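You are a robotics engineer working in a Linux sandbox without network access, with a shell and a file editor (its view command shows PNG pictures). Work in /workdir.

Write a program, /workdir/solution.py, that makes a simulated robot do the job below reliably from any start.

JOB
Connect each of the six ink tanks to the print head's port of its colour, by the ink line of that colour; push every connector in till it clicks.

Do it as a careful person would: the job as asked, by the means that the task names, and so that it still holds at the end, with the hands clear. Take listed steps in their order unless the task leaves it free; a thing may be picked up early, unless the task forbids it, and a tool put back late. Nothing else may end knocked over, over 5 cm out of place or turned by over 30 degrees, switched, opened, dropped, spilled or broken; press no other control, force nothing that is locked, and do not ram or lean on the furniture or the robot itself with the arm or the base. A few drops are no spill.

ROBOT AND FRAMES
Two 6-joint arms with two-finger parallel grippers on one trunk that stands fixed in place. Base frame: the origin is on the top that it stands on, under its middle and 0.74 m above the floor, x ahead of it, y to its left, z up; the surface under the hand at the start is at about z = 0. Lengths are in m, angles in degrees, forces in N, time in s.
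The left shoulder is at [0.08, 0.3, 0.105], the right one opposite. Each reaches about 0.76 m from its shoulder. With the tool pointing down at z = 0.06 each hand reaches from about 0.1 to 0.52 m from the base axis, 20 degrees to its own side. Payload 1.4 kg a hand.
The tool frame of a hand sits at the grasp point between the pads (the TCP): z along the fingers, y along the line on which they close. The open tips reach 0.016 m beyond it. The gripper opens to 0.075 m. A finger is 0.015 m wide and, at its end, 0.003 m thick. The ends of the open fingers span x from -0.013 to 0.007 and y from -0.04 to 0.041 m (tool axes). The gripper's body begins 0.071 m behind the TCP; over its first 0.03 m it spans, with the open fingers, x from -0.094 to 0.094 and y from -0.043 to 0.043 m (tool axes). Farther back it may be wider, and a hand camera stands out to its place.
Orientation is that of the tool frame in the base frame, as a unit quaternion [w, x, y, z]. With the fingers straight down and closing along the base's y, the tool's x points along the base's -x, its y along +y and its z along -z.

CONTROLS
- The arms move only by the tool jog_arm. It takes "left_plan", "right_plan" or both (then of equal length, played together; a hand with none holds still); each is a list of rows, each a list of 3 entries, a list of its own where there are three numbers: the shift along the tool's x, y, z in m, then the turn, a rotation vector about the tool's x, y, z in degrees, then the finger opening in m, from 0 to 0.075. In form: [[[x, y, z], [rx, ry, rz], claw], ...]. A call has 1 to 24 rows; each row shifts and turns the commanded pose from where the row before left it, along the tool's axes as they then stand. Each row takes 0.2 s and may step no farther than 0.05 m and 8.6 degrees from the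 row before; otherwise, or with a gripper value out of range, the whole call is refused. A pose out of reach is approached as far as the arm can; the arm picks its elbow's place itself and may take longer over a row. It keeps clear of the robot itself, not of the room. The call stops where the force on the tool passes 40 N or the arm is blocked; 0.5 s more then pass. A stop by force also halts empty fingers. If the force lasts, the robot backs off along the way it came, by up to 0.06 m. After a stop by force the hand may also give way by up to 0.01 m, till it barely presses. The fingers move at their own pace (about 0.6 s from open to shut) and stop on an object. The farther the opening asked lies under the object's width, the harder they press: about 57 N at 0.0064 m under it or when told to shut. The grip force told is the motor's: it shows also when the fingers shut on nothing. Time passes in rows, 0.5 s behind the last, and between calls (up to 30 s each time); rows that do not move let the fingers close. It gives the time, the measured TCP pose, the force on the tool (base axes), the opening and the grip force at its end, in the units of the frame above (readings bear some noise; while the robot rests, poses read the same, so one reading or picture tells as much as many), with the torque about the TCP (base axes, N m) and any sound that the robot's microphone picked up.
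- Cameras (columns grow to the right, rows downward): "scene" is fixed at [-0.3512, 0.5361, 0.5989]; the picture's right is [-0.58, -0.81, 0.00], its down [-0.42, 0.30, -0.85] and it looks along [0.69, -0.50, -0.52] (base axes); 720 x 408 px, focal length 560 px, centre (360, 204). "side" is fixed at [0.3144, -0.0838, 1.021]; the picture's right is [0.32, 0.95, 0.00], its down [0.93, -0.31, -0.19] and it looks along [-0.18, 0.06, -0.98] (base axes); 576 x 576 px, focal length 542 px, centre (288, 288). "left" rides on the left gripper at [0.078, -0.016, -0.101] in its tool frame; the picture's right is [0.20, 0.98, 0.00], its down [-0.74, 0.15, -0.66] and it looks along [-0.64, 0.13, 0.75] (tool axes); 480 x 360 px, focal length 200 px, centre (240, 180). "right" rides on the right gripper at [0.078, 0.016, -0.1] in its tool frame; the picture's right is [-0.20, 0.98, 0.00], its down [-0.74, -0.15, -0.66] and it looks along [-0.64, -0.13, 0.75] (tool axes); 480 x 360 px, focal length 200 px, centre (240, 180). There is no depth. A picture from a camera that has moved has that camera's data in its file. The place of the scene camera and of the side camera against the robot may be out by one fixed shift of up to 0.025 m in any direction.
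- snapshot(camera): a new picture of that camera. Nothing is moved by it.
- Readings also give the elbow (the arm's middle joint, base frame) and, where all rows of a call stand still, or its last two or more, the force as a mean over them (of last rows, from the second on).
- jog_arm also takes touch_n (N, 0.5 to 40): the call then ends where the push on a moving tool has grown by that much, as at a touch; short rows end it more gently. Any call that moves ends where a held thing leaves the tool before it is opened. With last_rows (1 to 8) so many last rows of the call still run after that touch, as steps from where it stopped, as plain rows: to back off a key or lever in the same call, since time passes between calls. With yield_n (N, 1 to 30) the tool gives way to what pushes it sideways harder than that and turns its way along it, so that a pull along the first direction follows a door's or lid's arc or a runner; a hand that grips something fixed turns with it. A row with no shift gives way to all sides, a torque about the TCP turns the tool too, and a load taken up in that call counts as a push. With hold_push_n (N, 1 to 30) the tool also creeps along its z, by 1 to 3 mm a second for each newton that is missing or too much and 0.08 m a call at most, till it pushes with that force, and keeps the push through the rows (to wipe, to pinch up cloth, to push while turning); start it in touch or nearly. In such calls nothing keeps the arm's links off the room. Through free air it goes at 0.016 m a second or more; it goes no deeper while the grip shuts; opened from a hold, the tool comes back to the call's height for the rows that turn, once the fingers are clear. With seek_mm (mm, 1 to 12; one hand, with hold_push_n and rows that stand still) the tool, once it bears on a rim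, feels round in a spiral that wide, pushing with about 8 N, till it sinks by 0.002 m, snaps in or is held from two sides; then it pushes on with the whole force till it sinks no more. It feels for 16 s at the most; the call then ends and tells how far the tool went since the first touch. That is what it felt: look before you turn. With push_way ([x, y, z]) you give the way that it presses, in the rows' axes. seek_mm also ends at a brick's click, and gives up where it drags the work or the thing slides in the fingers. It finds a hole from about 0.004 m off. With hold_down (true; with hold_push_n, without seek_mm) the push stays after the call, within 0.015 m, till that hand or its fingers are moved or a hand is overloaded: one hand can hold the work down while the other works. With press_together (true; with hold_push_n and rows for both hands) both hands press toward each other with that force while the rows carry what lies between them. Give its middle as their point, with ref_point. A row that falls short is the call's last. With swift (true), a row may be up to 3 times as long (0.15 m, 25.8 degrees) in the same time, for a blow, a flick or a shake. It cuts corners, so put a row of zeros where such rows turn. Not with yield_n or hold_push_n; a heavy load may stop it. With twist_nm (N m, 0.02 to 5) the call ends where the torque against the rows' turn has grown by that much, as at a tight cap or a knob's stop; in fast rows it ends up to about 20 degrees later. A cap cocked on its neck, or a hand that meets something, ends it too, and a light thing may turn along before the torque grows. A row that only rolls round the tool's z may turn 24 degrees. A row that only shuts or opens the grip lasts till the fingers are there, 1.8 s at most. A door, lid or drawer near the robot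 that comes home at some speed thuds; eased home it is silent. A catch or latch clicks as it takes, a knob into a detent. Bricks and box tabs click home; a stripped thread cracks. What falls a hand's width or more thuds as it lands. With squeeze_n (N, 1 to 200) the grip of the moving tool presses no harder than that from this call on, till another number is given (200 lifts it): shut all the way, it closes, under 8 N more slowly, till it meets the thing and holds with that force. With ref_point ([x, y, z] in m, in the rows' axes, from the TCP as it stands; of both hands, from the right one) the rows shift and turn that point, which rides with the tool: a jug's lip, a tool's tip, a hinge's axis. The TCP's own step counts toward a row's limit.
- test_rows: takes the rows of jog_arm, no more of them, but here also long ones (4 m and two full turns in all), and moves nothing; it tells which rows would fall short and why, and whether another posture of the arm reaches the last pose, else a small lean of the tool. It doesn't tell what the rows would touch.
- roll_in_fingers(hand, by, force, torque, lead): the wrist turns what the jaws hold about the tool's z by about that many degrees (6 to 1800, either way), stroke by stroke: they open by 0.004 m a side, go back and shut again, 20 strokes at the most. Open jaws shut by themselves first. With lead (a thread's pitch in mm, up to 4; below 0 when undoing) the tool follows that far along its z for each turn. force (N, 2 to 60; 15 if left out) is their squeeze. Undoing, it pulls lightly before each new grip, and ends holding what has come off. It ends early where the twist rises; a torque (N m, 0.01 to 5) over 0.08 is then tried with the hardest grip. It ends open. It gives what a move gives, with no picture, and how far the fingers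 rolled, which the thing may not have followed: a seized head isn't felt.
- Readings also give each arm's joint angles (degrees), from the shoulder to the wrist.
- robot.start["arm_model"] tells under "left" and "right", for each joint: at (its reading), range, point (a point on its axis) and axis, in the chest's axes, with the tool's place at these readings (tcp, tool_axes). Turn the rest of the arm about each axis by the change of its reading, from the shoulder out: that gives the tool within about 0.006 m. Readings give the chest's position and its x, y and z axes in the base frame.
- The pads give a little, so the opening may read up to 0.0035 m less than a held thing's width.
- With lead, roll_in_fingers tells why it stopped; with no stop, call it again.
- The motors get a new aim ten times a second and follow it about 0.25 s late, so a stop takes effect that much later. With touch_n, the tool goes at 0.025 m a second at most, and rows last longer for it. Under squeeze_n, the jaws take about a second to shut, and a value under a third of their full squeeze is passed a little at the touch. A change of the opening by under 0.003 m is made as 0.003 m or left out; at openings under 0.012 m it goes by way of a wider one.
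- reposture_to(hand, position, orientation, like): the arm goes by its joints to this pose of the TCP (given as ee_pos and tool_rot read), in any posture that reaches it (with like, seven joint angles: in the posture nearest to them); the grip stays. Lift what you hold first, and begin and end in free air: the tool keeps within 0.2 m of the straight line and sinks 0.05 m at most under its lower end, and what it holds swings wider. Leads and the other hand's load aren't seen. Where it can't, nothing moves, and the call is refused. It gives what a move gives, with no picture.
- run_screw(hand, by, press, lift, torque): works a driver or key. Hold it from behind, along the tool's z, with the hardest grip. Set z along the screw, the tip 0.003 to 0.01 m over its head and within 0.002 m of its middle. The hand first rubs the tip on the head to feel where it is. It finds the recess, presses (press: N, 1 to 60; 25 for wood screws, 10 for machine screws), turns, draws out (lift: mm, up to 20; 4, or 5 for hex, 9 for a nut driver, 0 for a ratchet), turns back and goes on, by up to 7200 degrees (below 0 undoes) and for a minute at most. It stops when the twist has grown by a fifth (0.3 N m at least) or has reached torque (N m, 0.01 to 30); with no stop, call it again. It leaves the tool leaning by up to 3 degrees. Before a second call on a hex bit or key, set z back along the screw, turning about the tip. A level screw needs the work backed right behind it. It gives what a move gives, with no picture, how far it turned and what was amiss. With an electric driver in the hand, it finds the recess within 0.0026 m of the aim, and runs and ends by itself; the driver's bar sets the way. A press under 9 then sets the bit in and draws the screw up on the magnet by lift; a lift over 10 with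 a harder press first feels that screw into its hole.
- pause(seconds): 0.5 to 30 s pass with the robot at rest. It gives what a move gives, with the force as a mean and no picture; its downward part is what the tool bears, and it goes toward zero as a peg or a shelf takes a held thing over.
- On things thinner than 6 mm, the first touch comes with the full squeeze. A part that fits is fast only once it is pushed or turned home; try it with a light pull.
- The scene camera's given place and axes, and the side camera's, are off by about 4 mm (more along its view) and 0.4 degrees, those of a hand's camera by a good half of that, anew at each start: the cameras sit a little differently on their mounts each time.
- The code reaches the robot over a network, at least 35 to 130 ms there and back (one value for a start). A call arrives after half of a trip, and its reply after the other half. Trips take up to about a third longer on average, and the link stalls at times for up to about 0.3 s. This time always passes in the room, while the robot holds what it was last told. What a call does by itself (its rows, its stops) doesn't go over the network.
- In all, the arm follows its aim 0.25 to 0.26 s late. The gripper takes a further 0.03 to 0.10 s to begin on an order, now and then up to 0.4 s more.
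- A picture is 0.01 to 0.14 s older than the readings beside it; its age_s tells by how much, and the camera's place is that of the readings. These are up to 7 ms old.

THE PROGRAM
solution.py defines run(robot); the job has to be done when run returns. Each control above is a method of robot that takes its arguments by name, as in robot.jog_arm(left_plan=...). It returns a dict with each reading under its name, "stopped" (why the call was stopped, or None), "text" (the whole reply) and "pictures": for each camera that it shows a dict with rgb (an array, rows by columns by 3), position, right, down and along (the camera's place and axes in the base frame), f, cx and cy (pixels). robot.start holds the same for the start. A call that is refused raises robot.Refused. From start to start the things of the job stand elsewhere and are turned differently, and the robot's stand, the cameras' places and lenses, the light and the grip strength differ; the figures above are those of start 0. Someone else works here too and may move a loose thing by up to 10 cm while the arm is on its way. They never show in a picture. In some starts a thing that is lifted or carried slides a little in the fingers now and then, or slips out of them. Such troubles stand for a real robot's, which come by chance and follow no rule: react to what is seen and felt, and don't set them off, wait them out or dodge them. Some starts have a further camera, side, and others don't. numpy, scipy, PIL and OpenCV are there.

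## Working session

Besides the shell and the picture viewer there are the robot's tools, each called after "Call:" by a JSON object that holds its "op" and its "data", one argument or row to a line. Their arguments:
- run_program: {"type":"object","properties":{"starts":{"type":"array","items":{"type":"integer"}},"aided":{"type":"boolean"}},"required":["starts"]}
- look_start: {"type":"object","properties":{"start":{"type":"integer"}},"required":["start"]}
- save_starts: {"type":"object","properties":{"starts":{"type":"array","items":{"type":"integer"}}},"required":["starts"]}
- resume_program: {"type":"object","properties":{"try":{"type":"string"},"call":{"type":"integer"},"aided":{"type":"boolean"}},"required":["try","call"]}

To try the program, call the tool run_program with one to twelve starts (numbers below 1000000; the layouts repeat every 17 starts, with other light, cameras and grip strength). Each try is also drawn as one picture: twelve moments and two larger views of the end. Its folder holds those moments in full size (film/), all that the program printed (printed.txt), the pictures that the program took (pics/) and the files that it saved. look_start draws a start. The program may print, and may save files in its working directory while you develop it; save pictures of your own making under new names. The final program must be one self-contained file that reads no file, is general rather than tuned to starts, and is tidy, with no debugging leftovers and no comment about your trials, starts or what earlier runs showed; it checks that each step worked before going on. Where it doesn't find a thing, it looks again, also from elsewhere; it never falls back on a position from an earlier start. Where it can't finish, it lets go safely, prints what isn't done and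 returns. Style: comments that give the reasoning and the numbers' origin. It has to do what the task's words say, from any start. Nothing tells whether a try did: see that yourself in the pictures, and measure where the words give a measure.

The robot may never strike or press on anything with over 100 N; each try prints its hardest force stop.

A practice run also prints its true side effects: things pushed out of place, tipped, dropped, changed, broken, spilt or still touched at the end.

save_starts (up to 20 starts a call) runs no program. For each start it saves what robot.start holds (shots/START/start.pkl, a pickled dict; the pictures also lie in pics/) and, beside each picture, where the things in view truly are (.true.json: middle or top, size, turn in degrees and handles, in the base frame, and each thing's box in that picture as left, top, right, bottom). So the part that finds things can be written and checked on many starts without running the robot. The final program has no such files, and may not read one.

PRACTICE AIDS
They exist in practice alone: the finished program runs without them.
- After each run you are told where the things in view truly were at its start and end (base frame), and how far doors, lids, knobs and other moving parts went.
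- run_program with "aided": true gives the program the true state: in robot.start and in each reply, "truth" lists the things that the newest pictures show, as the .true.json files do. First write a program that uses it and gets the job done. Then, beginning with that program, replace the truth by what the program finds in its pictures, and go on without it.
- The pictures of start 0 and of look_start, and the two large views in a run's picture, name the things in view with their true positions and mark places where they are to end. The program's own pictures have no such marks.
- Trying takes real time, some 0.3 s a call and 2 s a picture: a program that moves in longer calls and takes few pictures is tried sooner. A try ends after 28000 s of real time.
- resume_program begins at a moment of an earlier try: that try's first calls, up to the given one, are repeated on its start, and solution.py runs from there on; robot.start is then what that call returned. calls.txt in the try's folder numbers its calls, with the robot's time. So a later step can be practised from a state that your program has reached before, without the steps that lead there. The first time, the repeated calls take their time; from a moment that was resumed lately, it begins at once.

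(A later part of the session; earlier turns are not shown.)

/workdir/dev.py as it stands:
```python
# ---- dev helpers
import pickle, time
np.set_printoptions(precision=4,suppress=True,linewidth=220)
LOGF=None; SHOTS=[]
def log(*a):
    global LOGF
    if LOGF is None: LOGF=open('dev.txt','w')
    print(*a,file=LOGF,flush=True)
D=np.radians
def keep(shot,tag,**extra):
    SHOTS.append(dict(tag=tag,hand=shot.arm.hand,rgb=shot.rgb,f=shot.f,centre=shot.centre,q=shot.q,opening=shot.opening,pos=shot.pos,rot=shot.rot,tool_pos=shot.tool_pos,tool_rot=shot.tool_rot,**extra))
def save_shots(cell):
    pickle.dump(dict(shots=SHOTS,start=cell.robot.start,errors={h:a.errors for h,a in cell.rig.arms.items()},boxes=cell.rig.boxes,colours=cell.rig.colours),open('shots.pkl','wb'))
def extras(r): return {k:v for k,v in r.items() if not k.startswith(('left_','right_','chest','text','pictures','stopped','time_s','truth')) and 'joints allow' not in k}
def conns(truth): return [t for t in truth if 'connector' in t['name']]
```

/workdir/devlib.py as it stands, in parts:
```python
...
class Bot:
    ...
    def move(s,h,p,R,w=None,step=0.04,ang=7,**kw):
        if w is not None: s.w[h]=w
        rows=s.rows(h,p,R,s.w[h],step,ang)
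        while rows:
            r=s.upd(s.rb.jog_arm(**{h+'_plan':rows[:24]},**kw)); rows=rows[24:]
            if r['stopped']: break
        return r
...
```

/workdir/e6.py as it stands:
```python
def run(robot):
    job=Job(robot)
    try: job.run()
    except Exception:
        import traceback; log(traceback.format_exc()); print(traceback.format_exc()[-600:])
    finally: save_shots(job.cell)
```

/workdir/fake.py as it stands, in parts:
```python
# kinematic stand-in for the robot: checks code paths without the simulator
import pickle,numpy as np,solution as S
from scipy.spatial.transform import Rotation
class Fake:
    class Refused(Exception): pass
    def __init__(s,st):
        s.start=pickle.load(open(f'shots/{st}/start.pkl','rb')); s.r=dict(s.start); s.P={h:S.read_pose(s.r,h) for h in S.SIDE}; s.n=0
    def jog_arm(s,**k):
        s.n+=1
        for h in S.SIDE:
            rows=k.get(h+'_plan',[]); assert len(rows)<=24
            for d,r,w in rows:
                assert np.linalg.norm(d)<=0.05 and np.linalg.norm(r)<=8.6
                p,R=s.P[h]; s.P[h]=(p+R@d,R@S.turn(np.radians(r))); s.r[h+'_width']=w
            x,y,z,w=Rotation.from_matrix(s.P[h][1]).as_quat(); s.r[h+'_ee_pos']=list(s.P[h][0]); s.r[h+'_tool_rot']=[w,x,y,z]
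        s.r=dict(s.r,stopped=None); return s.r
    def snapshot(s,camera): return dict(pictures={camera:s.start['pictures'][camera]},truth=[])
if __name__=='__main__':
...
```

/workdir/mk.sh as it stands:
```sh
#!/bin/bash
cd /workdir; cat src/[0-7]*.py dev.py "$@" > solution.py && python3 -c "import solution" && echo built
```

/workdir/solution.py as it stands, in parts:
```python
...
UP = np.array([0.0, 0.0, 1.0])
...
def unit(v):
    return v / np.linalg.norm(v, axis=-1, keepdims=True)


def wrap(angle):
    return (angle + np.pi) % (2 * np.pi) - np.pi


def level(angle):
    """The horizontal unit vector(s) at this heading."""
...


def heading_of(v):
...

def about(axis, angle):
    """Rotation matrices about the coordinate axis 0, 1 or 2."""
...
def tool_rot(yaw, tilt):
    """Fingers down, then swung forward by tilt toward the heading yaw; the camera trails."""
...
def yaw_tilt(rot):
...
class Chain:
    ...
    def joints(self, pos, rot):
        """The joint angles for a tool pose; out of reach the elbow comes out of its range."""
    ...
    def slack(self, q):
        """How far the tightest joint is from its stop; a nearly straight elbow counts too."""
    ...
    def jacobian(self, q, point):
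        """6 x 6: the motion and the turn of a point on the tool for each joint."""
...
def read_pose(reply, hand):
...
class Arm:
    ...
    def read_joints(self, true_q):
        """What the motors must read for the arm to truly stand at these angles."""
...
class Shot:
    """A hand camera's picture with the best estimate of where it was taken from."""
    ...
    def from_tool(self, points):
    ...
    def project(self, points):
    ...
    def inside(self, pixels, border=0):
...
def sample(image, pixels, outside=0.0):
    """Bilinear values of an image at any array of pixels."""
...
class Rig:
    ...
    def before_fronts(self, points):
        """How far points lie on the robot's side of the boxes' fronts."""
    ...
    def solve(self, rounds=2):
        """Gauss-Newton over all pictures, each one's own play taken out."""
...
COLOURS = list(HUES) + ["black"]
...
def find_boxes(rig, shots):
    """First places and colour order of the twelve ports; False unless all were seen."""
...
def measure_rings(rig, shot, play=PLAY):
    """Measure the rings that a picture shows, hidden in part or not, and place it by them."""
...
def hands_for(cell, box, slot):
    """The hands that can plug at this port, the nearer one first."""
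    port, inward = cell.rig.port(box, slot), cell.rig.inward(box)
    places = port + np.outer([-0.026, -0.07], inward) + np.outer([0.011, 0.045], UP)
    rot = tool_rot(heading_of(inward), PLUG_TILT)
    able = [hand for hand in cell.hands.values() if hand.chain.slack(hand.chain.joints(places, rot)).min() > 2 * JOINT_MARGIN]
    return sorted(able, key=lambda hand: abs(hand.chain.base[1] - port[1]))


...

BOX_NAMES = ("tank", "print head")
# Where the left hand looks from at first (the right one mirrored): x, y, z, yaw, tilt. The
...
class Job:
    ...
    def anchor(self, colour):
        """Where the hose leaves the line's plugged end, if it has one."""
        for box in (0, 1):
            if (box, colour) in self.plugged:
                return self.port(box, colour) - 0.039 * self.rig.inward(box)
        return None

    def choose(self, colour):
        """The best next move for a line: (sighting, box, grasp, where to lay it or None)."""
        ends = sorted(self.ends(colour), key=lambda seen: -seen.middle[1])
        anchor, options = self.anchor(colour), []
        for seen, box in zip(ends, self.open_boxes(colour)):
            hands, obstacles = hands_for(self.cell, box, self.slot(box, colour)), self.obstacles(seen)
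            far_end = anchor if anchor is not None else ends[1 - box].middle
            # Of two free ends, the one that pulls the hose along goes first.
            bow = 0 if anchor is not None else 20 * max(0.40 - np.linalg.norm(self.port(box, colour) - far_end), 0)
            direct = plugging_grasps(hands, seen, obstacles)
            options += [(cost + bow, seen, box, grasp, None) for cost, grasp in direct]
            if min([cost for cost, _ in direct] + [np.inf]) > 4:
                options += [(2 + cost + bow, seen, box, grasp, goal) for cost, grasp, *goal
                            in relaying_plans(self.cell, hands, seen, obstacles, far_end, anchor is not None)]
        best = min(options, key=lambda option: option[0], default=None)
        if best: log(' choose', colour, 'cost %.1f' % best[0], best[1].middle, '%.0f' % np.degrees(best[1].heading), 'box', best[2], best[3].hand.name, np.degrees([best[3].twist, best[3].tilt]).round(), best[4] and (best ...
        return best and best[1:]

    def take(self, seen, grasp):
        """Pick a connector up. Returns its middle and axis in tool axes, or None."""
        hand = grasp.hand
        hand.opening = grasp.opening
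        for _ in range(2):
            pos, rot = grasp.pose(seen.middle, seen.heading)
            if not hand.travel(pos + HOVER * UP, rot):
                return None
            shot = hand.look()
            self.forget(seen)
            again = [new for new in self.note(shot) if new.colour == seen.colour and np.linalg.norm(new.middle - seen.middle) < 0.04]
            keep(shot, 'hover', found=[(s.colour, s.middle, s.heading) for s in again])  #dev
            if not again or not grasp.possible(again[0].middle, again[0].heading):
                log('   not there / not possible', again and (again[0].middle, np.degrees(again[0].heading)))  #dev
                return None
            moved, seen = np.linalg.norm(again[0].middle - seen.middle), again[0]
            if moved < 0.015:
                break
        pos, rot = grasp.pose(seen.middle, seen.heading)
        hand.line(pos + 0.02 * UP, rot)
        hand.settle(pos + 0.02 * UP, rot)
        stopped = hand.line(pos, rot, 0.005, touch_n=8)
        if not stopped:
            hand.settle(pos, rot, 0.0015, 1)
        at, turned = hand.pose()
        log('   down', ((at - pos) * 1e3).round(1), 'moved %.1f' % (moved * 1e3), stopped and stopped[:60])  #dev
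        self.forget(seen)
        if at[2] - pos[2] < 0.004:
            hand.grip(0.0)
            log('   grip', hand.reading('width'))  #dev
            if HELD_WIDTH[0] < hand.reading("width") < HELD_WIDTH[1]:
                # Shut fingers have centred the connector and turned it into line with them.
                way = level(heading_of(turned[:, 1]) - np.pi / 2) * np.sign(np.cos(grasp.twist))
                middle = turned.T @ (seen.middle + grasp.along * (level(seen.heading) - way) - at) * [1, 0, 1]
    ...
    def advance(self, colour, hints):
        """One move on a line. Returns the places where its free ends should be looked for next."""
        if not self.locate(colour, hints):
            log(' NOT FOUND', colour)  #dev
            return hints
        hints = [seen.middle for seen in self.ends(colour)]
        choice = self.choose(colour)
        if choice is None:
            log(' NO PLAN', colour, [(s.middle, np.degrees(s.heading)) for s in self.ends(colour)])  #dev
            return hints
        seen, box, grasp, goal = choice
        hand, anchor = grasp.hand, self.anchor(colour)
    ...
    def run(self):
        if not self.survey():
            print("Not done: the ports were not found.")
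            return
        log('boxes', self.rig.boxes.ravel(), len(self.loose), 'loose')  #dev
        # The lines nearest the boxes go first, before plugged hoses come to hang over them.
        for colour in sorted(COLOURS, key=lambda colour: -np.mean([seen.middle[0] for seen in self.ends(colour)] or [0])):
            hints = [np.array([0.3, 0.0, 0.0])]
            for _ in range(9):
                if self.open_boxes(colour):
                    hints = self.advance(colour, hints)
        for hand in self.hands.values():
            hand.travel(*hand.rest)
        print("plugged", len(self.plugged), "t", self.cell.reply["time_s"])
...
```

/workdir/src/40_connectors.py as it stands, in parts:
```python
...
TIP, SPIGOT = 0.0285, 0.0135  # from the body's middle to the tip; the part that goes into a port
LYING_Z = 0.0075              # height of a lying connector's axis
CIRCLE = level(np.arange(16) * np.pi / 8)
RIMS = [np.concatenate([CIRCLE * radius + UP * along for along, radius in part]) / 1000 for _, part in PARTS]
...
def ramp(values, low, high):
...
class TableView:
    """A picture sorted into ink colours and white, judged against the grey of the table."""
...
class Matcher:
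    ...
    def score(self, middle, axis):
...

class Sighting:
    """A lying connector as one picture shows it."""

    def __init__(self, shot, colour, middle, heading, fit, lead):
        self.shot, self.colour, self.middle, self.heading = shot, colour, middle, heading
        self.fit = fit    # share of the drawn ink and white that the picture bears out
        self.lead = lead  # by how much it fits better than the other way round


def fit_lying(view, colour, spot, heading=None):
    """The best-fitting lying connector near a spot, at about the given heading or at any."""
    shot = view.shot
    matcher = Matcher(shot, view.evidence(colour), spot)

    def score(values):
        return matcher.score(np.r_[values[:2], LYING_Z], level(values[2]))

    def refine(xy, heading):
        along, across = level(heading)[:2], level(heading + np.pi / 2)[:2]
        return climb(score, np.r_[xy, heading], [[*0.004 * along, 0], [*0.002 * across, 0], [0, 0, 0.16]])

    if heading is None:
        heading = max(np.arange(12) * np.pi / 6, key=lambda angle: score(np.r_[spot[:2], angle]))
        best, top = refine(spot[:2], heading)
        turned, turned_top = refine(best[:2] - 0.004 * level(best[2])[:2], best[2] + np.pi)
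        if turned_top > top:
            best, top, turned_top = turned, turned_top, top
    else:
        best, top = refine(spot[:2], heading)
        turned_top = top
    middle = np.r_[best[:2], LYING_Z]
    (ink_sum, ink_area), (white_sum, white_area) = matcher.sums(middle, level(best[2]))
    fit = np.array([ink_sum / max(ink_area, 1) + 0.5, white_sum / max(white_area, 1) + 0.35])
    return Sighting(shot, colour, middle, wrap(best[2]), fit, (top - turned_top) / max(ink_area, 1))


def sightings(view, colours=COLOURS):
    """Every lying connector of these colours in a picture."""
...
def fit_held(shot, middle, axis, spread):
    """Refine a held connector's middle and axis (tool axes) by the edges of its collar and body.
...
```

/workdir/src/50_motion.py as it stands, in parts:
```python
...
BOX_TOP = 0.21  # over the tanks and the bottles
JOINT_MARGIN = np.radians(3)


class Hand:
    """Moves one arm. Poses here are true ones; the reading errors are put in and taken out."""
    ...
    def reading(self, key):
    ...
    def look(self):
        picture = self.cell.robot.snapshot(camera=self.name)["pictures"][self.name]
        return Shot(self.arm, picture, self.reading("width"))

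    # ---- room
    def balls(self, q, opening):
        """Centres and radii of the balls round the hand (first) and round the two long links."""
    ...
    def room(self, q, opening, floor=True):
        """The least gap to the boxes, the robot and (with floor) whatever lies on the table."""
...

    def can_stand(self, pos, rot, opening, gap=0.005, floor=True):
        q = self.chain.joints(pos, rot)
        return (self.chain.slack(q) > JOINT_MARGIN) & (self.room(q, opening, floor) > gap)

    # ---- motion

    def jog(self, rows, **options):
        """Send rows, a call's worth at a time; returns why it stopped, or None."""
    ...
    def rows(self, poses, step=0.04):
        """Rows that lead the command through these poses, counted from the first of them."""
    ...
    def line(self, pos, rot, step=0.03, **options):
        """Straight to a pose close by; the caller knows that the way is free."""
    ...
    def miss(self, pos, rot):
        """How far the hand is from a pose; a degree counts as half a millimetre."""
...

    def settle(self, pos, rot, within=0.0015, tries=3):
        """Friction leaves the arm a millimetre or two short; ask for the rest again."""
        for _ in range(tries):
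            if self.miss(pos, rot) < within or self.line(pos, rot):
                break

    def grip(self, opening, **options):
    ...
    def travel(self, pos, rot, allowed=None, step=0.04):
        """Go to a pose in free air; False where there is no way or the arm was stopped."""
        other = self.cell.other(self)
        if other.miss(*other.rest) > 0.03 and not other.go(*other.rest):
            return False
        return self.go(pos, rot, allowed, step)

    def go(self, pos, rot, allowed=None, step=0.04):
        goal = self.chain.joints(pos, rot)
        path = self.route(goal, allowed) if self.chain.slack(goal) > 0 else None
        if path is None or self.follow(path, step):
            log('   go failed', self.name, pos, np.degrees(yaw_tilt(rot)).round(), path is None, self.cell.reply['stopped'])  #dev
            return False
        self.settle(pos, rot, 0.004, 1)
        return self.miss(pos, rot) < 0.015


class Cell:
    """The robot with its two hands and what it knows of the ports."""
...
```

View /workdir/viz/a.png

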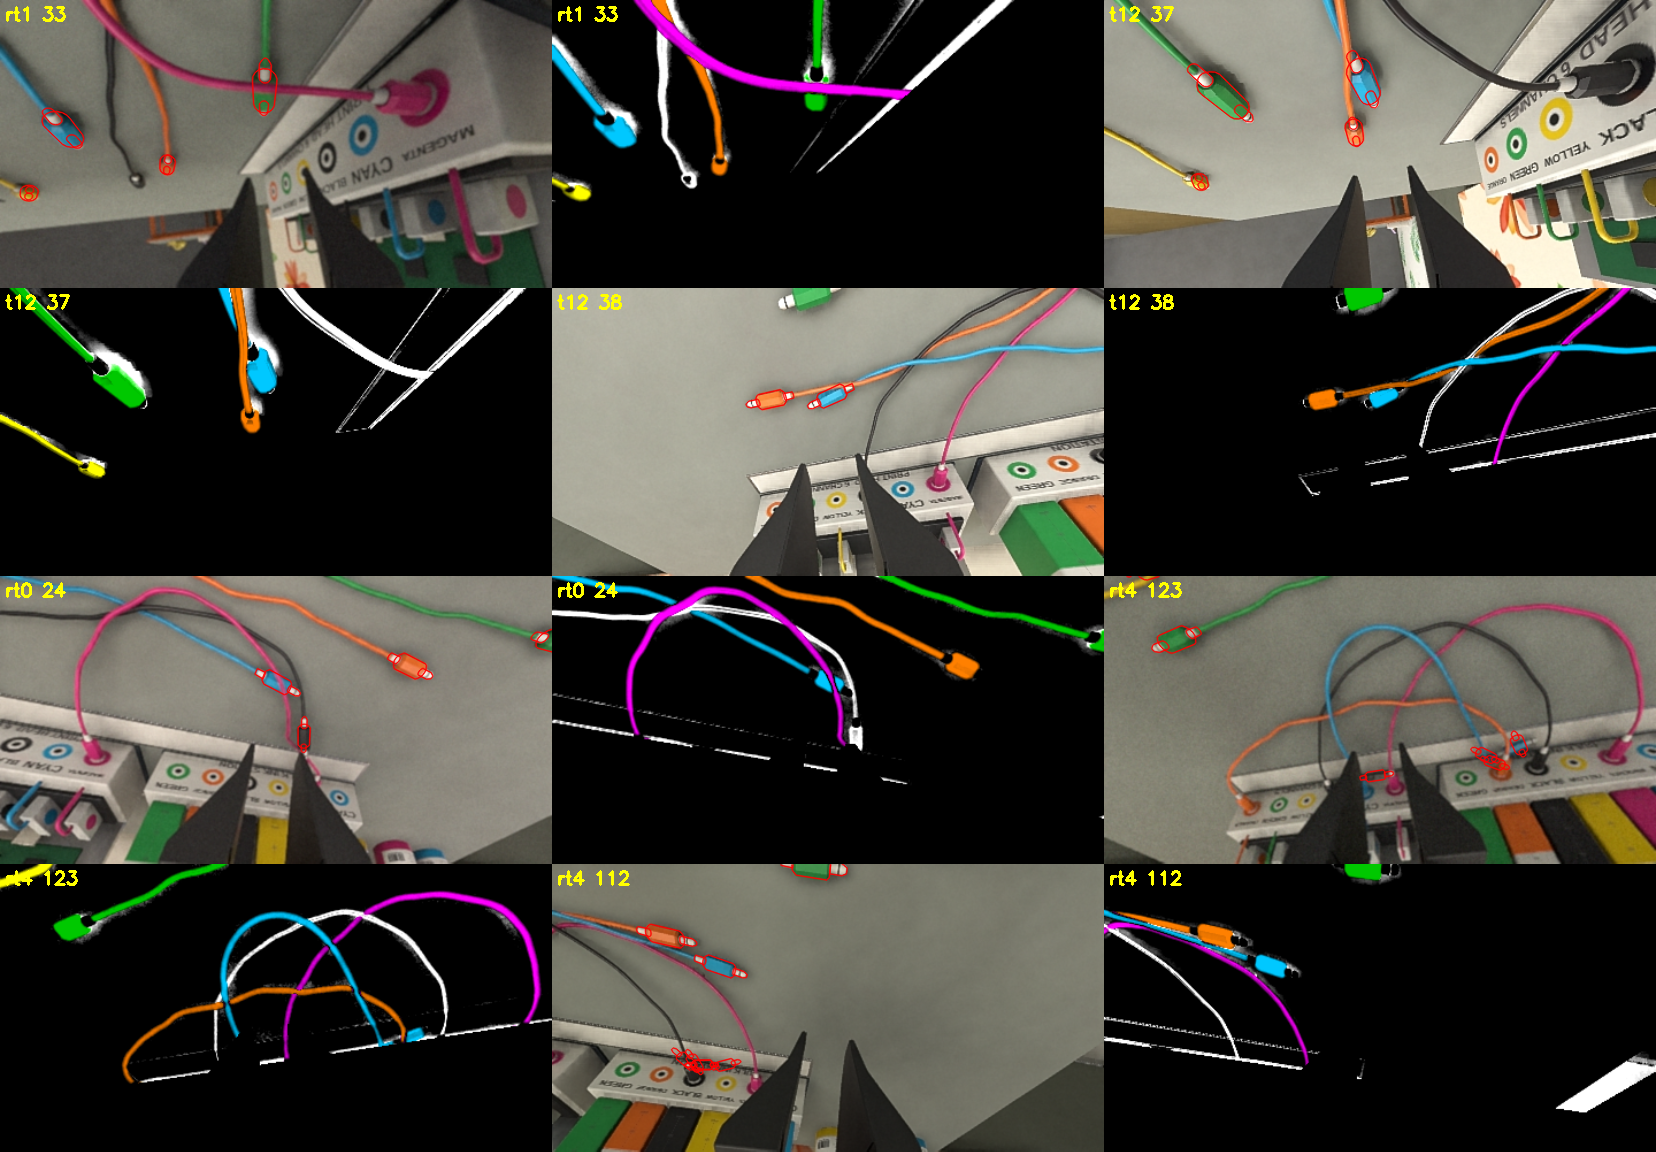

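```bash
cd /workdir && python3 - <<'E'
p='src/40_connectors.py'; s=open(p).read()
s=s.replace('''    if heading is None:
        heading = max(np.arange(12) * np.pi / 6, key=lambda angle: score(np.r_[spot[:2], angle]))
        best, top = refine(spot[:2], heading)
        turned, turned_top = refine(best[:2] - 0.004 * level(best[2])[:2], best[2] + np.pi)
        if turned_top > top:
            best, top, turned_top = turned, turned_top, top
    else:
        best, top = refine(spot[:2], heading)
        turned_top = top
    middle = np.r_[best[:2], LYING_Z]
    (ink_sum, ink_area), (white_sum, white_area) = matcher.sums(middle, level(best[2]))
    fit = np.array([ink_sum / max(ink_area, 1) + 0.5, white_sum / max(white_area, 1) + 0.35])
    return Sighting(shot, colour, middle, wrap(best[2]), fit, (top - turned_top) / max(ink_area, 1))
''','''    def hose_behind(values):
        """The share of ink along the best of several ways that the hose may leave the collar."""
        collar = np.r_[values[:2], LYING_Z - 0.002] - COLLAR_END * level(values[2])
        ways = level(values[2] + np.radians(np.arange(-30, 31, 6)))
        points = collar - ways[:, None] * np.arange(0.004, 0.03, 0.002)[:, None]
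        return sample(view.inks[colour], shot.project(points)).mean(1).max()

    fixed = heading is not None
    if not fixed:
        heading = max(np.arange(12) * np.pi / 6, key=lambda angle: score(np.r_[spot[:2], angle]))
    best, top = refine(spot[:2], heading)
    lead = 0.0
    if not fixed:
        turned, turned_top = refine(best[:2] - 0.004 * level(best[2])[:2], best[2] + np.pi)
        area = max(matcher.sums(np.r_[best[:2], LYING_Z], level(best[2]))[0, 1], 1)
        lead = (top - turned_top) / area + 0.15 * (hose_behind(best) - hose_behind(turned))
        best = best if lead > 0 else turned
    middle = np.r_[best[:2], LYING_Z]
    sums, areas = matcher.sums(middle, level(best[2])).T
    return Sighting(shot, colour, middle, wrap(best[2]), sums / np.maximum(areas, 1) + [0.5, 0.35], abs(lead))
''')
s=s.replace('''LYING_Z = 0.0075              # height of a lying connector's axis
''','''COLLAR_END = 0.024            # from the body's middle to where the hose begins
LYING_Z = 0.0075              # height of a lying connector's axis
''')
s=s.replace("class Sighting:","class Sighting:")
open(p,'w').write(s)

p='src/50_motion.py'; s=open(p).read()
s=s.replace('''        picture = self.cell.robot.snapshot(camera=self.name)["pictures"][self.name]
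        return Shot(self.arm, picture, self.reading("width"))
''','''        reply = self.cell.robot.snapshot(camera=self.name)
        note_truth(reply)  #dev
        return Shot(self.arm, reply["pictures"][self.name], self.reading("width"))
''')
s=s.replace('''    def can_stand(self, pos, rot, opening, gap=0.005, floor=True):
        q = self.chain.joints(pos, rot)
        return (self.chain.slack(q) > JOINT_MARGIN) & (self.room(q, opening, floor) > gap)
''','''    def can_stand(self, pos, rot, opening, gap=0.005, floor=True):
        """Whether poses leave this gap, and of each joint's range a degree per millimetre of it."""
        q = self.chain.joints(pos, rot)
        return (self.chain.slack(q) > np.radians(1000 * gap)) & (self.room(q, opening, floor) > gap)
''')
s=s.replace("JOINT_MARGIN = np.radians(3)\n","")
s=s.replace('''        self.settle(pos, rot, 0.004, 1)
        return self.miss(pos, rot) < 0.015
''','''        # The soft wrist falls short by about 0.005 m for each newton that a caught hose pulls with.
        if self.miss(pos, rot) > 0.015: log('   go miss %.1f' % (self.miss(pos, rot) * 1e3), self.reading('ft_force'))  #dev
        if self.miss(pos, rot) > 0.04:
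            return False
        self.settle(pos, rot, 0.004, 2)
        return True
''')
open(p,'w').write(s)
E
cat > src/45_table.py <<'E'
# --------------------------------------------------------------------------- what lies on the table

CELL = 0.002
CELLS = np.stack(np.meshgrid(np.arange(0.0, 0.46, CELL), np.arange(-0.72, 0.72, CELL), [0.002], indexing="ij"), -1)[:, :, 0]
TRAY = 0.04  # a flat tray with a dark rim reaches this far from the boxes' fronts


def disc(radius):
    return cv2.getStructuringElement(cv2.MORPH_ELLIPSE, (2 * radius + 1,) * 2)


class Table:
    """The newest knowledge of the lines: which ends are in, where the others lie, and a map of hoses."""

    def __init__(self, rig):
        self.rig = rig
        self.plugged = set()  # (box, colour)
        self.loose = []       # sightings, the newest last
        self.hoses = {colour: np.zeros(CELLS.shape[:2], np.uint8) for colour in COLOURS}

    def slot(self, box, colour):
        return self.rig.colours[box].index(colour)

    def seat(self, box, colour, along=0.0):
        """A point on the axis of a connector that is home in its port, counted from its middle."""
        return self.rig.port(box, self.slot(box, colour)) + (SPIGOT - TIP + along) * self.rig.inward(box)

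    def open_boxes(self, colour):
        return [box for box in (0, 1) if (box, colour) not in self.plugged]

    def anchor(self, colour):
        """Where the hose leaves the line's plugged end, if it has one."""
        return next((self.seat(box, colour, -COLLAR_END) for box in (0, 1) if (box, colour) in self.plugged), None)

    def ends(self, colour):
        """The line's known free ends, from left to right like the boxes."""
        return sorted((seen for seen in self.loose if seen.colour == colour), key=lambda seen: -seen.middle[1])

    def known(self, colour):
        return len(self.ends(colour)) == len(self.open_boxes(colour))

    def forget(self, colour, near=None):
        """Drop a line's sightings; with near, only those of the end there, as its two ends lie far apart."""
        self.loose = [old for old in self.loose
                      if old.colour != colour or (near is not None and np.linalg.norm(old.middle - near) > 0.15)]

    def add(self, seen):
        self.forget(seen.colour, seen.middle)
        self.loose.append(seen)
        for old in [old for old in self.loose if old.colour == seen.colour][::-1][len(self.open_boxes(seen.colour)):]:
            self.loose.remove(old)

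    def credible(self, seen):
        shot = seen.shot
        pixel = shot.project(seen.middle)
        plugged = [shot.project(self.seat(*end)) for end in self.plugged if end[1] == seen.colour]
        return (seen.fit[0] > 0.66 and seen.fit[1] > 0.38 and seen.lead > 0.04 and shot.inside(pixel, 12)
                and self.rig.before_fronts(seen.middle) > 0.025
                and all(np.linalg.norm(pixel - other) > 0.015 * shot.f / shot.depth(seen.middle) for other in plugged))

    def note(self, shot):
        """Take in what a picture shows."""
        measure_rings(self.rig, shot)
        view = TableView(self.rig, shot)
        found = sightings(view, [colour for colour in COLOURS if self.open_boxes(colour)])
        keep(shot, 'table', found=[(s.colour, s.middle, s.heading, s.fit, s.lead, self.credible(s)) for s in found])  #dev
        for seen in sorted(found, key=lambda seen: seen.fit.sum()):
            if self.credible(seen):
                self.add(seen)
        # Only steep rays are mapped: along flat ones a hose in the air would land far off.
        pixels = shot.project(CELLS)
        fresh = ((sample(view.on_table.astype(np.float32), pixels) > 0.99) & (shot.depth(CELLS) > 0.03)
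                 & (unit(shot.pos - CELLS)[..., 2] > 0.6) & (self.rig.before_fronts(CELLS) > TRAY))
        for colour, hoses in self.hoses.items():
            # Shadows pass for black at a glance, but they aren't as dark as a hose.
            ink = view.inks[colour] * (view.relative.max(2) < 0.55 if colour == "black" else 1)
            shown = (sample(ink.astype(np.float32), pixels) > 0.4).astype(np.uint8)
            thick = cv2.dilate(cv2.morphologyEx(shown, cv2.MORPH_OPEN, disc(2)), disc(2))
            hoses[fresh] = (shown > thick)[fresh]
        return view

    def hose_gaps(self, colour):
        """A function that tells how far points lie from the hoses of the other lines."""
        others = np.max([hoses for other, hoses in self.hoses.items() if other != colour], 0)
        gaps = cv2.distanceTransform(1 - others, cv2.DIST_L2, 5) * CELL
        return lambda points: sample(gaps, ((points - CELLS[0, 0]) / CELL)[..., 1::-1], 1.0)

    def hose_spots(self, colour):
        """Points and headings of the straight bits of a line's hose."""
        points = CELLS[self.hoses[colour] > 0]
        spots = []
        for point in points[::3]:
            near = points[np.linalg.norm(points - point, axis=1) < 0.018]
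            if len(near) > 12:
                spread, ways = np.linalg.eigh(np.cov(near[:, :2].T))
                if spread[1] > 0.009**2 and spread[0] < 0.0022**2:
                    spots.append([*near.mean(0), heading_of(ways[:, 1])])
        spots = np.reshape(spots, (-1, 4))
        return spots[:, :3], spots[:, 3]

    def obstacles(self, but=None):
        """Points on the axes of all connectors but one."""
        points = [seen.middle + along * level(seen.heading) for seen in self.loose if seen is not but for along in (-0.01, 0.01)]
        return np.array(points + [self.seat(*end, along) for end in self.plugged for along in (0.0, -0.02)] + [UP])
E
cat > src/60_plan.py <<'E'
# --------------------------------------------------------------------------- choosing moves

# At a port the fingers must lean forward by 42 degrees or more, or their wings meet the tanks;
# past 50 degrees the camera meets the table at the pick-up.
PLUG_TILT = np.radians(43)
HOVER = 0.06         # height over a grasp from which it is looked at and begun
HOSE_LENGTH = 0.455  # from collar to collar; measured in pictures
HOSE_REACH = 0.43    # the rest is kept as slack

# For each purpose of a grasp: the fingertips' height over the table, the pads' place along the
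# connector, and what the opening may read when shut (the pads give by a millimetre).
#   plug: low and behind the middle, so that it holds firmly and the fingertips stop short of the box;
#         a wider reading means that a hose is caught beside the 0.015 m body
#   move: over the 0.004 m hoses that may lie beside it
#   hose: down on the table
PURPOSES = {"plug": (0.003, -0.006, (0.0115, 0.0151)), "move": (0.005, 0.0, (0.0115, 0.0175)),
            "hose": (-0.001, 0.0, (0.0008, 0.009))}


class Grasp:
    """One way to take hold of something that lies on the table: the hand's turn against it, and its tilt."""

    def __init__(self, hand, purpose, twist=0.0, tilt=PLUG_TILT):
        self.hand, self.purpose, self.twist, self.tilt = hand, purpose, twist, tilt
        self.height, self.along, self.widths = PURPOSES[purpose]
        self.opening = 0.028 + 0.02 * abs(np.sin(twist))

    def shut(self):
        """Shut fingers have turned the thing into line with them."""
        return Grasp(self.hand, self.purpose, np.pi * round(self.twist / np.pi), self.tilt)

    def holds(self):
        return self.widths[0] < self.hand.reading("width") < self.widths[1]

    def pose(self, middle, heading):
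        """The tool pose for things that lie at these middles and headings.

        The fingers' ends lie 0.016 m beyond the TCP and span -0.013 to 0.007 m in its x; that
        gives their lowest corner, and the middle of what they cover lies 0.003 to 0.006 m
        ahead of the TCP.
        """
        heading = np.asarray(heading)
        below = 0.016 * np.cos(self.tilt) + max(0.007 * np.sin(self.tilt), -0.013 * np.sin(self.tilt))
        pos = middle + self.along * level(heading) - (0.003 + 0.003 * self.tilt / PLUG_TILT) * level(heading + self.twist)
        return pos * [1, 1, 0] + (self.height + below) * UP, tool_rot(heading + self.twist, self.tilt)

    def possible(self, middle, heading, gap=0.004):
        pos, rot = self.pose(middle, heading)
        return (self.hand.can_stand(pos, rot, self.opening, gap, floor=False)
                & self.hand.can_stand(pos + HOVER * UP, rot, self.opening, gap))

    def crowding(self, middle, heading, obstacles):
        """A cost for coming close to other connectors."""
        centres, radii = self.hand.balls(self.hand.chain.joints(*self.pose(middle, heading)), self.opening)
        apart = np.linalg.norm(centres[..., :-10, None, :] - obstacles, axis=-1).min(-1)
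        return 8 * ramp((apart - radii[:-10]).min(-1) - LYING_Z, 0.006, -0.002)


def hands_for(cell, box, slot):
    """The hands that can plug at this port, the nearer one first."""
    port, inward = cell.rig.port(box, slot), cell.rig.inward(box)
    places = port + np.outer([-0.026, -0.07], inward) + np.outer([0.011, 0.045], UP)
    rot = tool_rot(heading_of(inward), PLUG_TILT)
    able = [hand for hand in cell.hands.values() if hand.chain.slack(hand.chain.joints(places, rot)).min() > np.radians(6)]
    return sorted(able, key=lambda hand: abs(hand.chain.base[1] - port[1]))


def patch(middle, heading, alongs, asides):
    """A grid of points round things that lie at these middles and headings."""
    alongs, asides = (np.ravel(values)[:, None] for values in np.meshgrid(alongs, asides))
    heading = np.asarray(heading)[..., None]
    return middle[..., None, :] + alongs * level(heading) + asides * level(heading + np.pi / 2)


class End:
    """A free end of a line, and the ways to get it into its port.

    Costs are in rough units of trouble: laying a connector down anew counts about 3.
    """

    def __init__(self, cell, table, seen, box):
        self.cell, self.table, self.seen, self.box = cell, table, seen, box
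        self.colour = seen.colour
        self.hands = hands_for(cell, box, table.slot(box, self.colour))
        self.obstacles, self.hose_gaps = table.obstacles(seen), table.hose_gaps(self.colour)
        self.anchor = table.anchor(self.colour)
        self.far_end = self.anchor
        if self.anchor is None:
            other = table.ends(self.colour)[1 - box]
            self.far_end = other.middle - COLLAR_END * level(other.heading)

    def tangle(self, middle, heading):
        """From 0 to 1: whether other hoses lie on a connector or where the fingers close on it."""
        points = patch(middle, heading, np.arange(-0.02, 0.021, 0.005), np.arange(-0.014, 0.015, 0.007))
        return ramp(self.hose_gaps(points.reshape(-1, *points.shape[-2:])).min(-1), 0.005, 0.001).reshape(np.shape(heading))

    def disturbance(self):
        """A cost for what plugging this end now does to its own line and to the other free connectors."""
        rig, middle = self.cell.rig, self.seen.middle
        collar, out = self.table.seat(self.box, self.colour, -COLLAR_END), -rig.inward(self.box)
        span = np.linalg.norm(collar - self.far_end)
        # Of two free ends the one that pulls the hose along goes first; a pushed hose swings about.
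        cost = 3 * rig.before_fronts(middle) + (0.5 + 30 * max(0.38 - span, 0) if self.anchor is None else 0.0)
        # The plugged hose bows out about like this cubic curve.
        bow = 0.56 * np.sqrt(max(HOSE_LENGTH**2 - span**2, 0.01)) * out
        t = np.linspace(0, 1, 40)[:, None]
        curve = (collar + (self.far_end - collar) * t**2 * (3 - 2 * t)
                 + 3 * t * (1 - t) * bow * (1 - t if self.anchor is None else 1))
        swept = np.array([middle, collar, middle + 0.25 * unit(self.far_end - middle)], np.float32)[:, :2].copy()
        for other in self.table.loose:
            if other.colour != self.colour:
                covered = ramp(np.linalg.norm((curve - other.middle)[:, :2], axis=1).min(), 0.04, 0.015)
                cost += 2 * max(covered, ramp(cv2.pointPolygonTest(swept, tuple(other.middle[:2]), True), -0.01, 0.0))
        return cost

    def plugging_grasps(self):
        """(cost, grasp) of each way to take the connector so that it can be plugged in at once."""
        at = self.seen.middle, self.seen.heading
        grasps = [(rank + abs(twist) / 10, Grasp(hand, "plug", np.radians(twist)))
                  for rank, hand in enumerate(self.hands) for twist in (0, 8, -8, 16, -16, 24, -24)]
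        return [(cost + 4 * self.tangle(*at) + grasp.crowding(*at, self.obstacles), grasp)
                for cost, grasp in grasps if grasp.possible(*at)]

    def landings(self, middle, heading):
        """Costs, middles and headings of the best places to lay the connector, from where it is now."""
        grid = np.mgrid[0.16:0.38:0.02, -0.24:0.25:0.03, -90:91:15].reshape(3, -1)
        middles = np.c_[grid[0], middle[1] + grid[1], np.full(grid.shape[1], LYING_Z)]
        headings = np.radians(grid[2])
        swing = wrap(headings - heading)
        span = np.linalg.norm(middles - COLLAR_END * level(headings) - self.far_end, axis=-1)
        pushed = np.maximum(np.linalg.norm(middle - COLLAR_END * level(heading) - self.far_end) - 0.03 - span, 0)
        costs = (1.5 * np.abs(swing) + 8 * np.linalg.norm(middles - middle, axis=-1) + 12 * pushed
                 + 6 * ramp(np.linalg.norm(middles[:, None] - self.obstacles, axis=-1).min(-1), 0.06, 0.025)
                 + 4 * self.tangle(middles, headings) + 2 * ramp(self.hose_gaps(middles[None])[0], 0.035, 0.02))
        fine = self.cell.rig.before_fronts(middles + TIP * level(headings)) > 0.06
        fine &= (span < HOSE_REACH) | (self.anchor is None)
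        middles, headings, swing, costs = middles[fine], headings[fine], swing[fine], costs[fine]
        # The stiff hose turns a connector back by up to a third of its turn once it is let go.
        after = np.full(len(costs), np.inf)
        for rank, hand in enumerate(self.hands):
            grasp = Grasp(hand, "plug")
            fits = grasp.possible(middles, headings) & grasp.possible(middles, headings - swing / 3)
            after = np.minimum(after, np.where(fits, rank + grasp.crowding(middles, headings, self.obstacles), np.inf))
        best = np.argsort(costs + after)[:min(300, np.isfinite(after).sum())]
        return (costs + after)[best], middles[best], headings[best]

    def best_landing(self, held, landings):
        """(cost, middle, heading) of the best landing for a hand that holds the connector like this, or None."""
        costs, *places = landings
        fits = held.possible(*places) if len(costs) else False
        if not np.any(fits):
            return None
        costs = np.where(fits, costs + held.crowding(*places, self.obstacles), np.inf)
        return costs.min(), *(values[np.argmin(costs)] for values in places)

    def moving_grasps(self):
        """(cost, grasp, (middle, heading)) of each way to lay the connector where a plugging grasp fits."""
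        at = self.seen.middle, self.seen.heading
        landings, found = self.landings(*at), []
        for hand in self.cell.hands.values():
            for twist in (0, 180, 15, -15, 165, -165):
                for tilt in (0, 20, 40, -15):
                    grasp = Grasp(hand, "move", np.radians(twist), np.radians(tilt))
                    landing = grasp.possible(*at) and self.best_landing(grasp.shut(), landings)
                    if landing:
                        cost = 2 + (twist % 180 != 0) * 1.5 + abs(tilt) / 60 + (hand not in self.hands[:1]) * 0.5
                        found.append((cost + landing[0] + self.tangle(*at) + grasp.crowding(*at, self.obstacles), grasp, landing[1:]))
        return found


def hose_pull(cell, table, colour, lost):
    """(grasp, point, heading, shift) for pulling a line's end into the open by its hose, or None.

    lost is where that end lies, if known; else it is taken to be the far end of what shows of the hose.
    """
    points, headings = table.hose_spots(colour)
    if not len(points):
        return None
    anchor = table.anchor(colour)
    if lost is None:
        known = [seen.middle for seen in table.ends(colour)] + [points.mean(0)] if anchor is None else [anchor]
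        lost = points[np.argmax(np.linalg.norm(points - known[0], axis=1))]
    # The pull leads to the middle of the open table, and keeps the hose to a plugged end slack.
    fronts, middle = cell.rig.boxes[:, 0].min(), cell.rig.boxes[:, 1].mean()
    shifts = 0.11 * unit(np.array([fronts - 0.22, np.clip(lost[1], middle - 0.15, middle + 0.15), lost[2]]) - lost)
    away = np.linalg.norm(points - lost, axis=1)
    costs = 25 * np.abs(away - 0.06) + 3 * ramp(table.hose_gaps(colour)(points[None])[0], 0.022, 0.01)
    if anchor is not None:
        spans = np.linalg.norm(points + shifts - anchor, axis=1)
        costs[spans > np.maximum(np.linalg.norm(points - anchor, axis=1), HOSE_REACH - 0.04 - away)] = np.inf
    best = (np.inf, None)
    for hand in cell.hands.values():
        for twist in (0, np.pi):
            for tilt in (0, 20, 40, -15):
                grasp = Grasp(hand, "hose", twist, np.radians(tilt))
                fits = grasp.possible(points, headings) & grasp.possible(points + shifts, headings)
                total = np.where(fits, costs + abs(tilt) / 40 + grasp.crowding(points, headings, table.obstacles()), np.inf)
                i = np.argmin(total)
                best = min(best, (total[i], (grasp, points[i], headings[i], shifts)), key=lambda option: option[0])
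    return best[1]
E
cat > src/65_plug.py <<'E'
# --------------------------------------------------------------------------- plugging in

# How far a joint's servo gives way per N m, measured by pushing. The wrist is so soft that a
# plain push of 20 N would tip the hand by over 15 degrees and wedge the connector.
SERVO_GIVE = np.radians([0.19, 0.19, 0.19, 5.3, 5.3, 5.3])
MOST_LEAD = 0.09  # the robot stops as blocked where the command leads the tool by 0.1 m
MOST_PUSH = 30.0  # N; push fits take up to about 25 N, and a call stops at 40 N


class Plugging:
    """Brings the connector in a hand into its port."""

    def __init__(self, cell, grasp, box, slot, middle, axis):
        self.cell, self.grasp, self.hand, self.box, self.slot = cell, grasp, grasp.hand, box, slot
        self.middle, self.axis = middle, axis  # of the connector, in tool axes
        self.bias = np.zeros(3)                # what the last picture adds to the arm's model
        self.command = None                    # the pose that the servos aim at, while in touch
        self.torques = np.zeros(6)             # what they bear for the push
        self.clicked = False

    def frame(self):
        """Rows: into the port, to the left, up."""
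        inward = self.cell.rig.inward(self.box)
        return np.array([inward, np.cross(UP, inward), UP])

    def tip(self):
        return self.middle + TIP * self.axis

    def pose(self, place):
        """The tool pose that holds the connector level, its tip at this place in the port's frame."""
        frame = self.frame()
        tilt = np.clip(np.arctan2(self.axis[2], -self.axis[0]), np.radians(41), np.radians(50))
        rot = tool_rot(heading_of(frame[0]), tilt)
        return self.cell.rig.port(self.box, self.slot) + place @ frame - self.bias - rot @ self.tip(), rot

    def place(self):
        """Where the tip is in the port's frame; a push bends the arm by more than its motors read."""
        pos, rot = self.hand.chain.pose(self.hand.q() - self.hand.arm.errors[1] * self.torques)
        return self.frame() @ (pos + rot @ self.tip() + self.bias - self.cell.rig.port(self.box, self.slot))

    def look(self, pitch):
        """Measure the connector in the fingers and the ports beyond; False if it isn't there."""
        if not self.grasp.holds():
            log('   lost it', self.hand.reading('width'))  #dev
            return False
        rig, shot = self.cell.rig, self.hand.look()
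        measure_rings(rig, shot)
        if len(shot.rings) > 2:
            rig.shots.append(shot)
            rig.solve(1)
        self.middle, self.axis, contrast = fit_held(shot, self.middle, self.axis, np.array([0.003, 0.003, 0.002, pitch]))
        pos, rot = self.hand.pose()
        self.bias = shot.from_tool(self.tip()) - pos - rot @ self.tip()
        keep(shot, 'held', held=(self.middle, self.axis), port=(self.box, self.slot)); log('   held', (self.middle * 1e3).round(1), 'tilt %.1f c %.2f' % (np.degrees(np.arctan2(self.axis[2], -self.axis[0])), contrast), 'rings', len(shot.rings), 'bias', (self.bias * 1e3).round(1), 'place', (self.place() * 1e3).round(1), 'w', self.hand.reading('width'))  #dev
        return contrast > 0.25

    def press(self, place, push=0.0, step=0.012):
        """Aim the servos so that the tip, resting at this place, pushes straight in with this force.

        The wrist's servo is aimed as far ahead as it will give way. What would take more lead
        than that comes from the stiff joints alone, as a push that also bears down. Returns
        False after a stop.
        """
        hand = self.hand
        q = hand.chain.joints(*self.pose(place))
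        pos, rot = hand.chain.pose(q)
        slopes = hand.chain.jacobian(q, pos + rot @ self.tip())[:3]
        ahead, _, upward = self.frame() @ slopes
        give = SERVO_GIVE + hand.arm.errors[1]
        beyond = max(push - MOST_LEAD / np.linalg.norm(hand.chain.jacobian(q, pos)[:3] @ (give * ahead)), 0)
        self.torques = push * ahead - beyond * ahead[3] / upward[3] * upward
        command = hand.chain.pose(hand.arm.read_joints(q) + give * self.torques)
        stopped = hand.jog(hand.rows([self.command, command], step))
        self.clicked |= place[0] > 0 and push >= 0 and "snap" in self.cell.reply.get("heard", "")
        self.command = command
        if stopped:
            self.command, self.torques = read_pose(self.cell.reply, hand.name), np.zeros(6)
        log('   press', (np.array(place) * 1e3).round(1), push, '->', (self.place() * 1e3).round(1), 'yt', np.degrees(yaw_tilt(hand.pose()[1])).round(1), 'F', hand.reading('ft_force'), self.cell.reply.get('heard', ''))  #dev
        return not stopped

    def line_up(self, offset):
        """Close in on the port in short steps, so that the joints' friction keeps its sign."""
        for gap in (0.010, 0.008, 0.006, 0.005):
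            self.hand.line(*self.pose(offset - [gap, 0, 0]))
            if gap < 0.009 and np.abs(self.place() - offset)[1:].max() < 0.0007:
                break
        log('   lined', (self.place() * 1e3).round(1))  #dev
        self.command = read_pose(self.cell.reply, self.hand.name)

    def enter(self, offset):
        """Slide the tip into the hole. On a miss the soft wrist lets it slide down the box's front."""
        self.press(offset + [0.009, 0, 0], step=0.003)
        depth, _, rise = self.place() - offset
        return self.clicked or (depth > 0.001 and depth + rise > -0.0005)

    def push_home(self):
        """Push harder and harder till it clicks, then ease off so that the hand won't spring."""
        place = self.place() * [1, 0.5, 0.5]
        for push in np.arange(3.0, MOST_PUSH + 1, 3.0):
            if self.clicked or not (self.grasp.holds() and self.press(place + [0.0015, 0, 0], push)):
                break
            place[0] = min(self.place()[0], SPIGOT + 0.006)
        self.press(place)

    def draw_back(self):
        """Take the tip out again, with a light straight pull where it sticks; False if it stays in."""
        for pull in (0.0, 4.0, 8.0):
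            place = self.place()
            self.press(place - [0.006, 0, 0], -pull)
            if self.place()[0] < place[0] - 0.003:
                break
        else:
            self.press(place)
            return False
        self.press(np.array([-0.016, 0.0, 0.0]), step=0.004)
        return True

    def run(self, allowed):
        """True once the connector is in its port; else the hand ends in front of it."""
        hand = self.hand
        over = np.array([-0.035, 0.0, 0.03])
        if not (hand.travel(*self.pose(over), allowed, 0.03) and self.look(0.05)):
            return False
        pushes = 0
        for offset in np.array([[0, 0, 0.5], [0, 0, 0.5], [0, 0, 4], [0, 0, -3]]) / 1000:
            hand.line(*self.pose(offset - [0.017, 0, 0]))
            if pushes == 2 or not self.look(0.035):
                break
            self.line_up(offset)
            if self.enter(offset):
                pushes += 1
                self.push_home()
            if self.clicked or not self.draw_back():
                return True
        hand.line(*self.pose(over))
        return False
E
cat > src/70_job.py <<'E'
# --------------------------------------------------------------------------- the job

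BOX_NAMES = ("tank", "print head")
MOST_MOVES = 16  # for one line; two to four are the rule
# Where the left hand looks from at first (the right one mirrored): x, y, z, yaw, tilt. The
# ports are seen from many sides, which is what tells the joints' errors apart.
FIRST_VIEWS = [(0.26, 0.36, 0.16, 0, 8), (0.28, 0.34, 0.10, -55, 35), (0.30, 0.20, 0.08, 0, 42), (0.30, 0.0, 0.10, 0, 42),
               (0.27, 0.08, 0.10, 55, 30), (0.26, 0.10, 0.16, 0, 8), (0.18, 0.10, 0.14, 0, 0), (0.18, 0.36, 0.14, 0, 8)]


class Job:
    def __init__(self, robot):
        self.cell = Cell(robot)
        self.rig, self.hands = self.cell.rig, self.cell.hands
        self.table = Table(self.rig)
        self.moves = dict.fromkeys(COLOURS, 0)
        self.hints = {colour: [] for colour in COLOURS}  # where a line's free ends should be by now
        self.searched = set()                            # lines sought in vain since their last move
        self.failures = []                               # (colour, place) of each grasp that came to nothing

    # ---- looking

    def survey(self):
        """Find the ports and the lines; where that fails, look again from a little to either side."""
        for hand in self.hands.values():
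            # The hands start close over the boxes: first straight back and up.
            hand.opening = 0.0
            hand.line(np.array([0.25, hand.pose()[0][1], 0.17]), tool_rot(0.0, np.radians(10)))
        shots = []
        for shift in ([0, 0, 0], [-0.02, -0.07, 0.02], [-0.02, 0.07, 0.02]):
            for hand in self.hands.values():
                for x, y, z, yaw, tilt in FIRST_VIEWS:
                    if hand.travel(np.add([x, hand.side * y, z], shift), tool_rot(hand.side * np.radians(yaw), np.radians(tilt))):
                        shots.append(hand.look())
            if find_boxes(self.rig, shots):
                # Steep pictures place things best, so they have the last word.
                for shot in sorted(shots, key=lambda shot: -shot.rot[2, 2]):
                    self.table.note(shot)
                return True
        return False

    def look_at(self, spot, yaws=(0, 45, -45, 90, -90)):
        """A picture of the table round a spot, from the first of these sides that a hand can reach."""
        hands = sorted(self.hands.values(), key=lambda hand: abs(hand.chain.base[1] - spot[1]) - 0.25 * hand.at_work())
        for yaw in np.radians(yaws):
            for hand in hands:
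                # At these tilts the spot shows between the picture's top and the fingertips.
                for tilt, ahead in ((8, 0.04), (8, 0.085), (-12, -0.02), (-12, -0.07)):
                    pos, rot = np.r_[spot[:2], 0.16] - ahead * level(yaw), tool_rot(yaw, np.radians(tilt))
                    if hand.can_stand(pos, rot, hand.opening) and hand.travel(pos, rot):
                        return self.table.note(hand.look())
        return None

    def locate(self, colour):
        """Look where a line's free ends should be, from three sides, and then all over its reach."""
        table, anchor = self.table, self.table.anchor(colour)
        centre = np.r_[0.3, self.rig.boxes[:, 1].mean(), 0.0]
        grid = [np.array([x, y, 0.0]) for x in (self.rig.boxes[:, 0].min() - 0.09, 0.22, 0.12) for y in np.arange(-0.6, 0.61, 0.2)]
        grid = [spot for spot in grid if np.linalg.norm(spot - (centre if anchor is None else anchor)) < 0.55]
        grid.sort(key=lambda spot: min(np.linalg.norm(spot - hint) for hint in self.hints[colour] or [centre]))
        sides = ((0, 45, -45, 90, -90), (60, 30, 90), (-60, -30, -90))
        for spot, yaws in [(hint, yaws) for yaws in sides for hint in self.hints[colour]] + [(spot, sides[0]) for spot in grid]:
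            if table.known(colour):
                return
            if all(np.linalg.norm(seen.middle - spot) > 0.08 for seen in table.ends(colour)):
                self.look_at(spot, yaws)
        if not table.known(colour):
            log(' NOT FOUND', colour)  #dev
            self.searched.add(colour)

    # ---- handling

    def sight(self, seen, grasp):
        """Bring the hand over a connector and measure it afresh from there; None if that fails."""
        hand, table = grasp.hand, self.table
        for _ in range(3):
            pos, rot = grasp.pose(seen.middle, seen.heading)
            if not hand.travel(pos + HOVER * UP, rot):
                return None
            view = table.note(hand.look())
            fresh = [new for new in table.ends(seen.colour) if new.shot is view.shot and np.linalg.norm(new.middle - seen.middle) < 0.15]
            # A hose may hide much of it from here, but it is enough to see that it still lies there.
            new = fresh[0] if fresh else fit_lying(view, seen.colour, seen.middle, seen.heading)
            moved = np.linalg.norm(new.middle - seen.middle)
            log('   sight', bool(fresh), new.middle[:2], '%.0f' % np.degrees(new.heading), new.fit.round(2), 'moved %.1f' % (moved * 1e3)); tag('hover', used=(new.colour, new.middle, new.heading), prior=(seen.middle, seen.heading))  #dev
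            if not fresh and (new.fit[0] < 0.52 or moved > 0.015):
                table.forget(seen.colour, seen.middle)
                return None
            if not grasp.possible(new.middle, new.heading, 0.001):
                log('   not possible')  #dev
                return None
            if moved < 0.015:
                return new
            seen = new
        return None

    @staticmethod
    def lower(hand, pos, rot):
        """Down to a pose on the table, gently at the last; False if something is in the way."""
        hand.line(pos + 0.02 * UP, rot)
        hand.settle(pos + 0.02 * UP, rot)
        if not hand.line(pos, rot, 0.005, touch_n=8):
            hand.settle(pos, rot, 0.002, 1)
        log('   down', ((hand.pose()[0] - pos) * 1e3).round(1), (hand.cell.reply['stopped'] or '')[:70])  #dev
        return hand.pose()[0][2] - pos[2] < 0.005

    @staticmethod
    def let_go(hand, away):
        """Open the fingers, not so wide as to meet the neighbours, and leave by this shift."""
        hand.grip(0.028)
        pos, rot = hand.pose()
        hand.line(pos + away, rot)

    def close_on(self, grasp, middle, heading):
        """Lower the open hand and shut it; True if it holds what it should."""
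        hand = grasp.hand
        if self.lower(hand, *grasp.pose(middle, heading)):
            hand.grip(0.0)
            log('   grip', hand.reading('width'))  #dev
            if grasp.holds():
                return True
        keep(hand.look(), 'failed')  #dev
        self.let_go(hand, HOVER * UP)
        return False

    def take(self, seen, grasp):
        """Pick a connector up. Returns its middle and axis in tool axes, or None."""
        hand = grasp.hand
        hand.opening = grasp.opening
        seen = self.sight(seen, grasp)
        if seen is None:
            return None
        self.table.forget(seen.colour, seen.middle)
        if not self.close_on(grasp, seen.middle, seen.heading):
            return None
        # Shut fingers have centred the connector and turned it into line with them.
        pos, rot = hand.pose()
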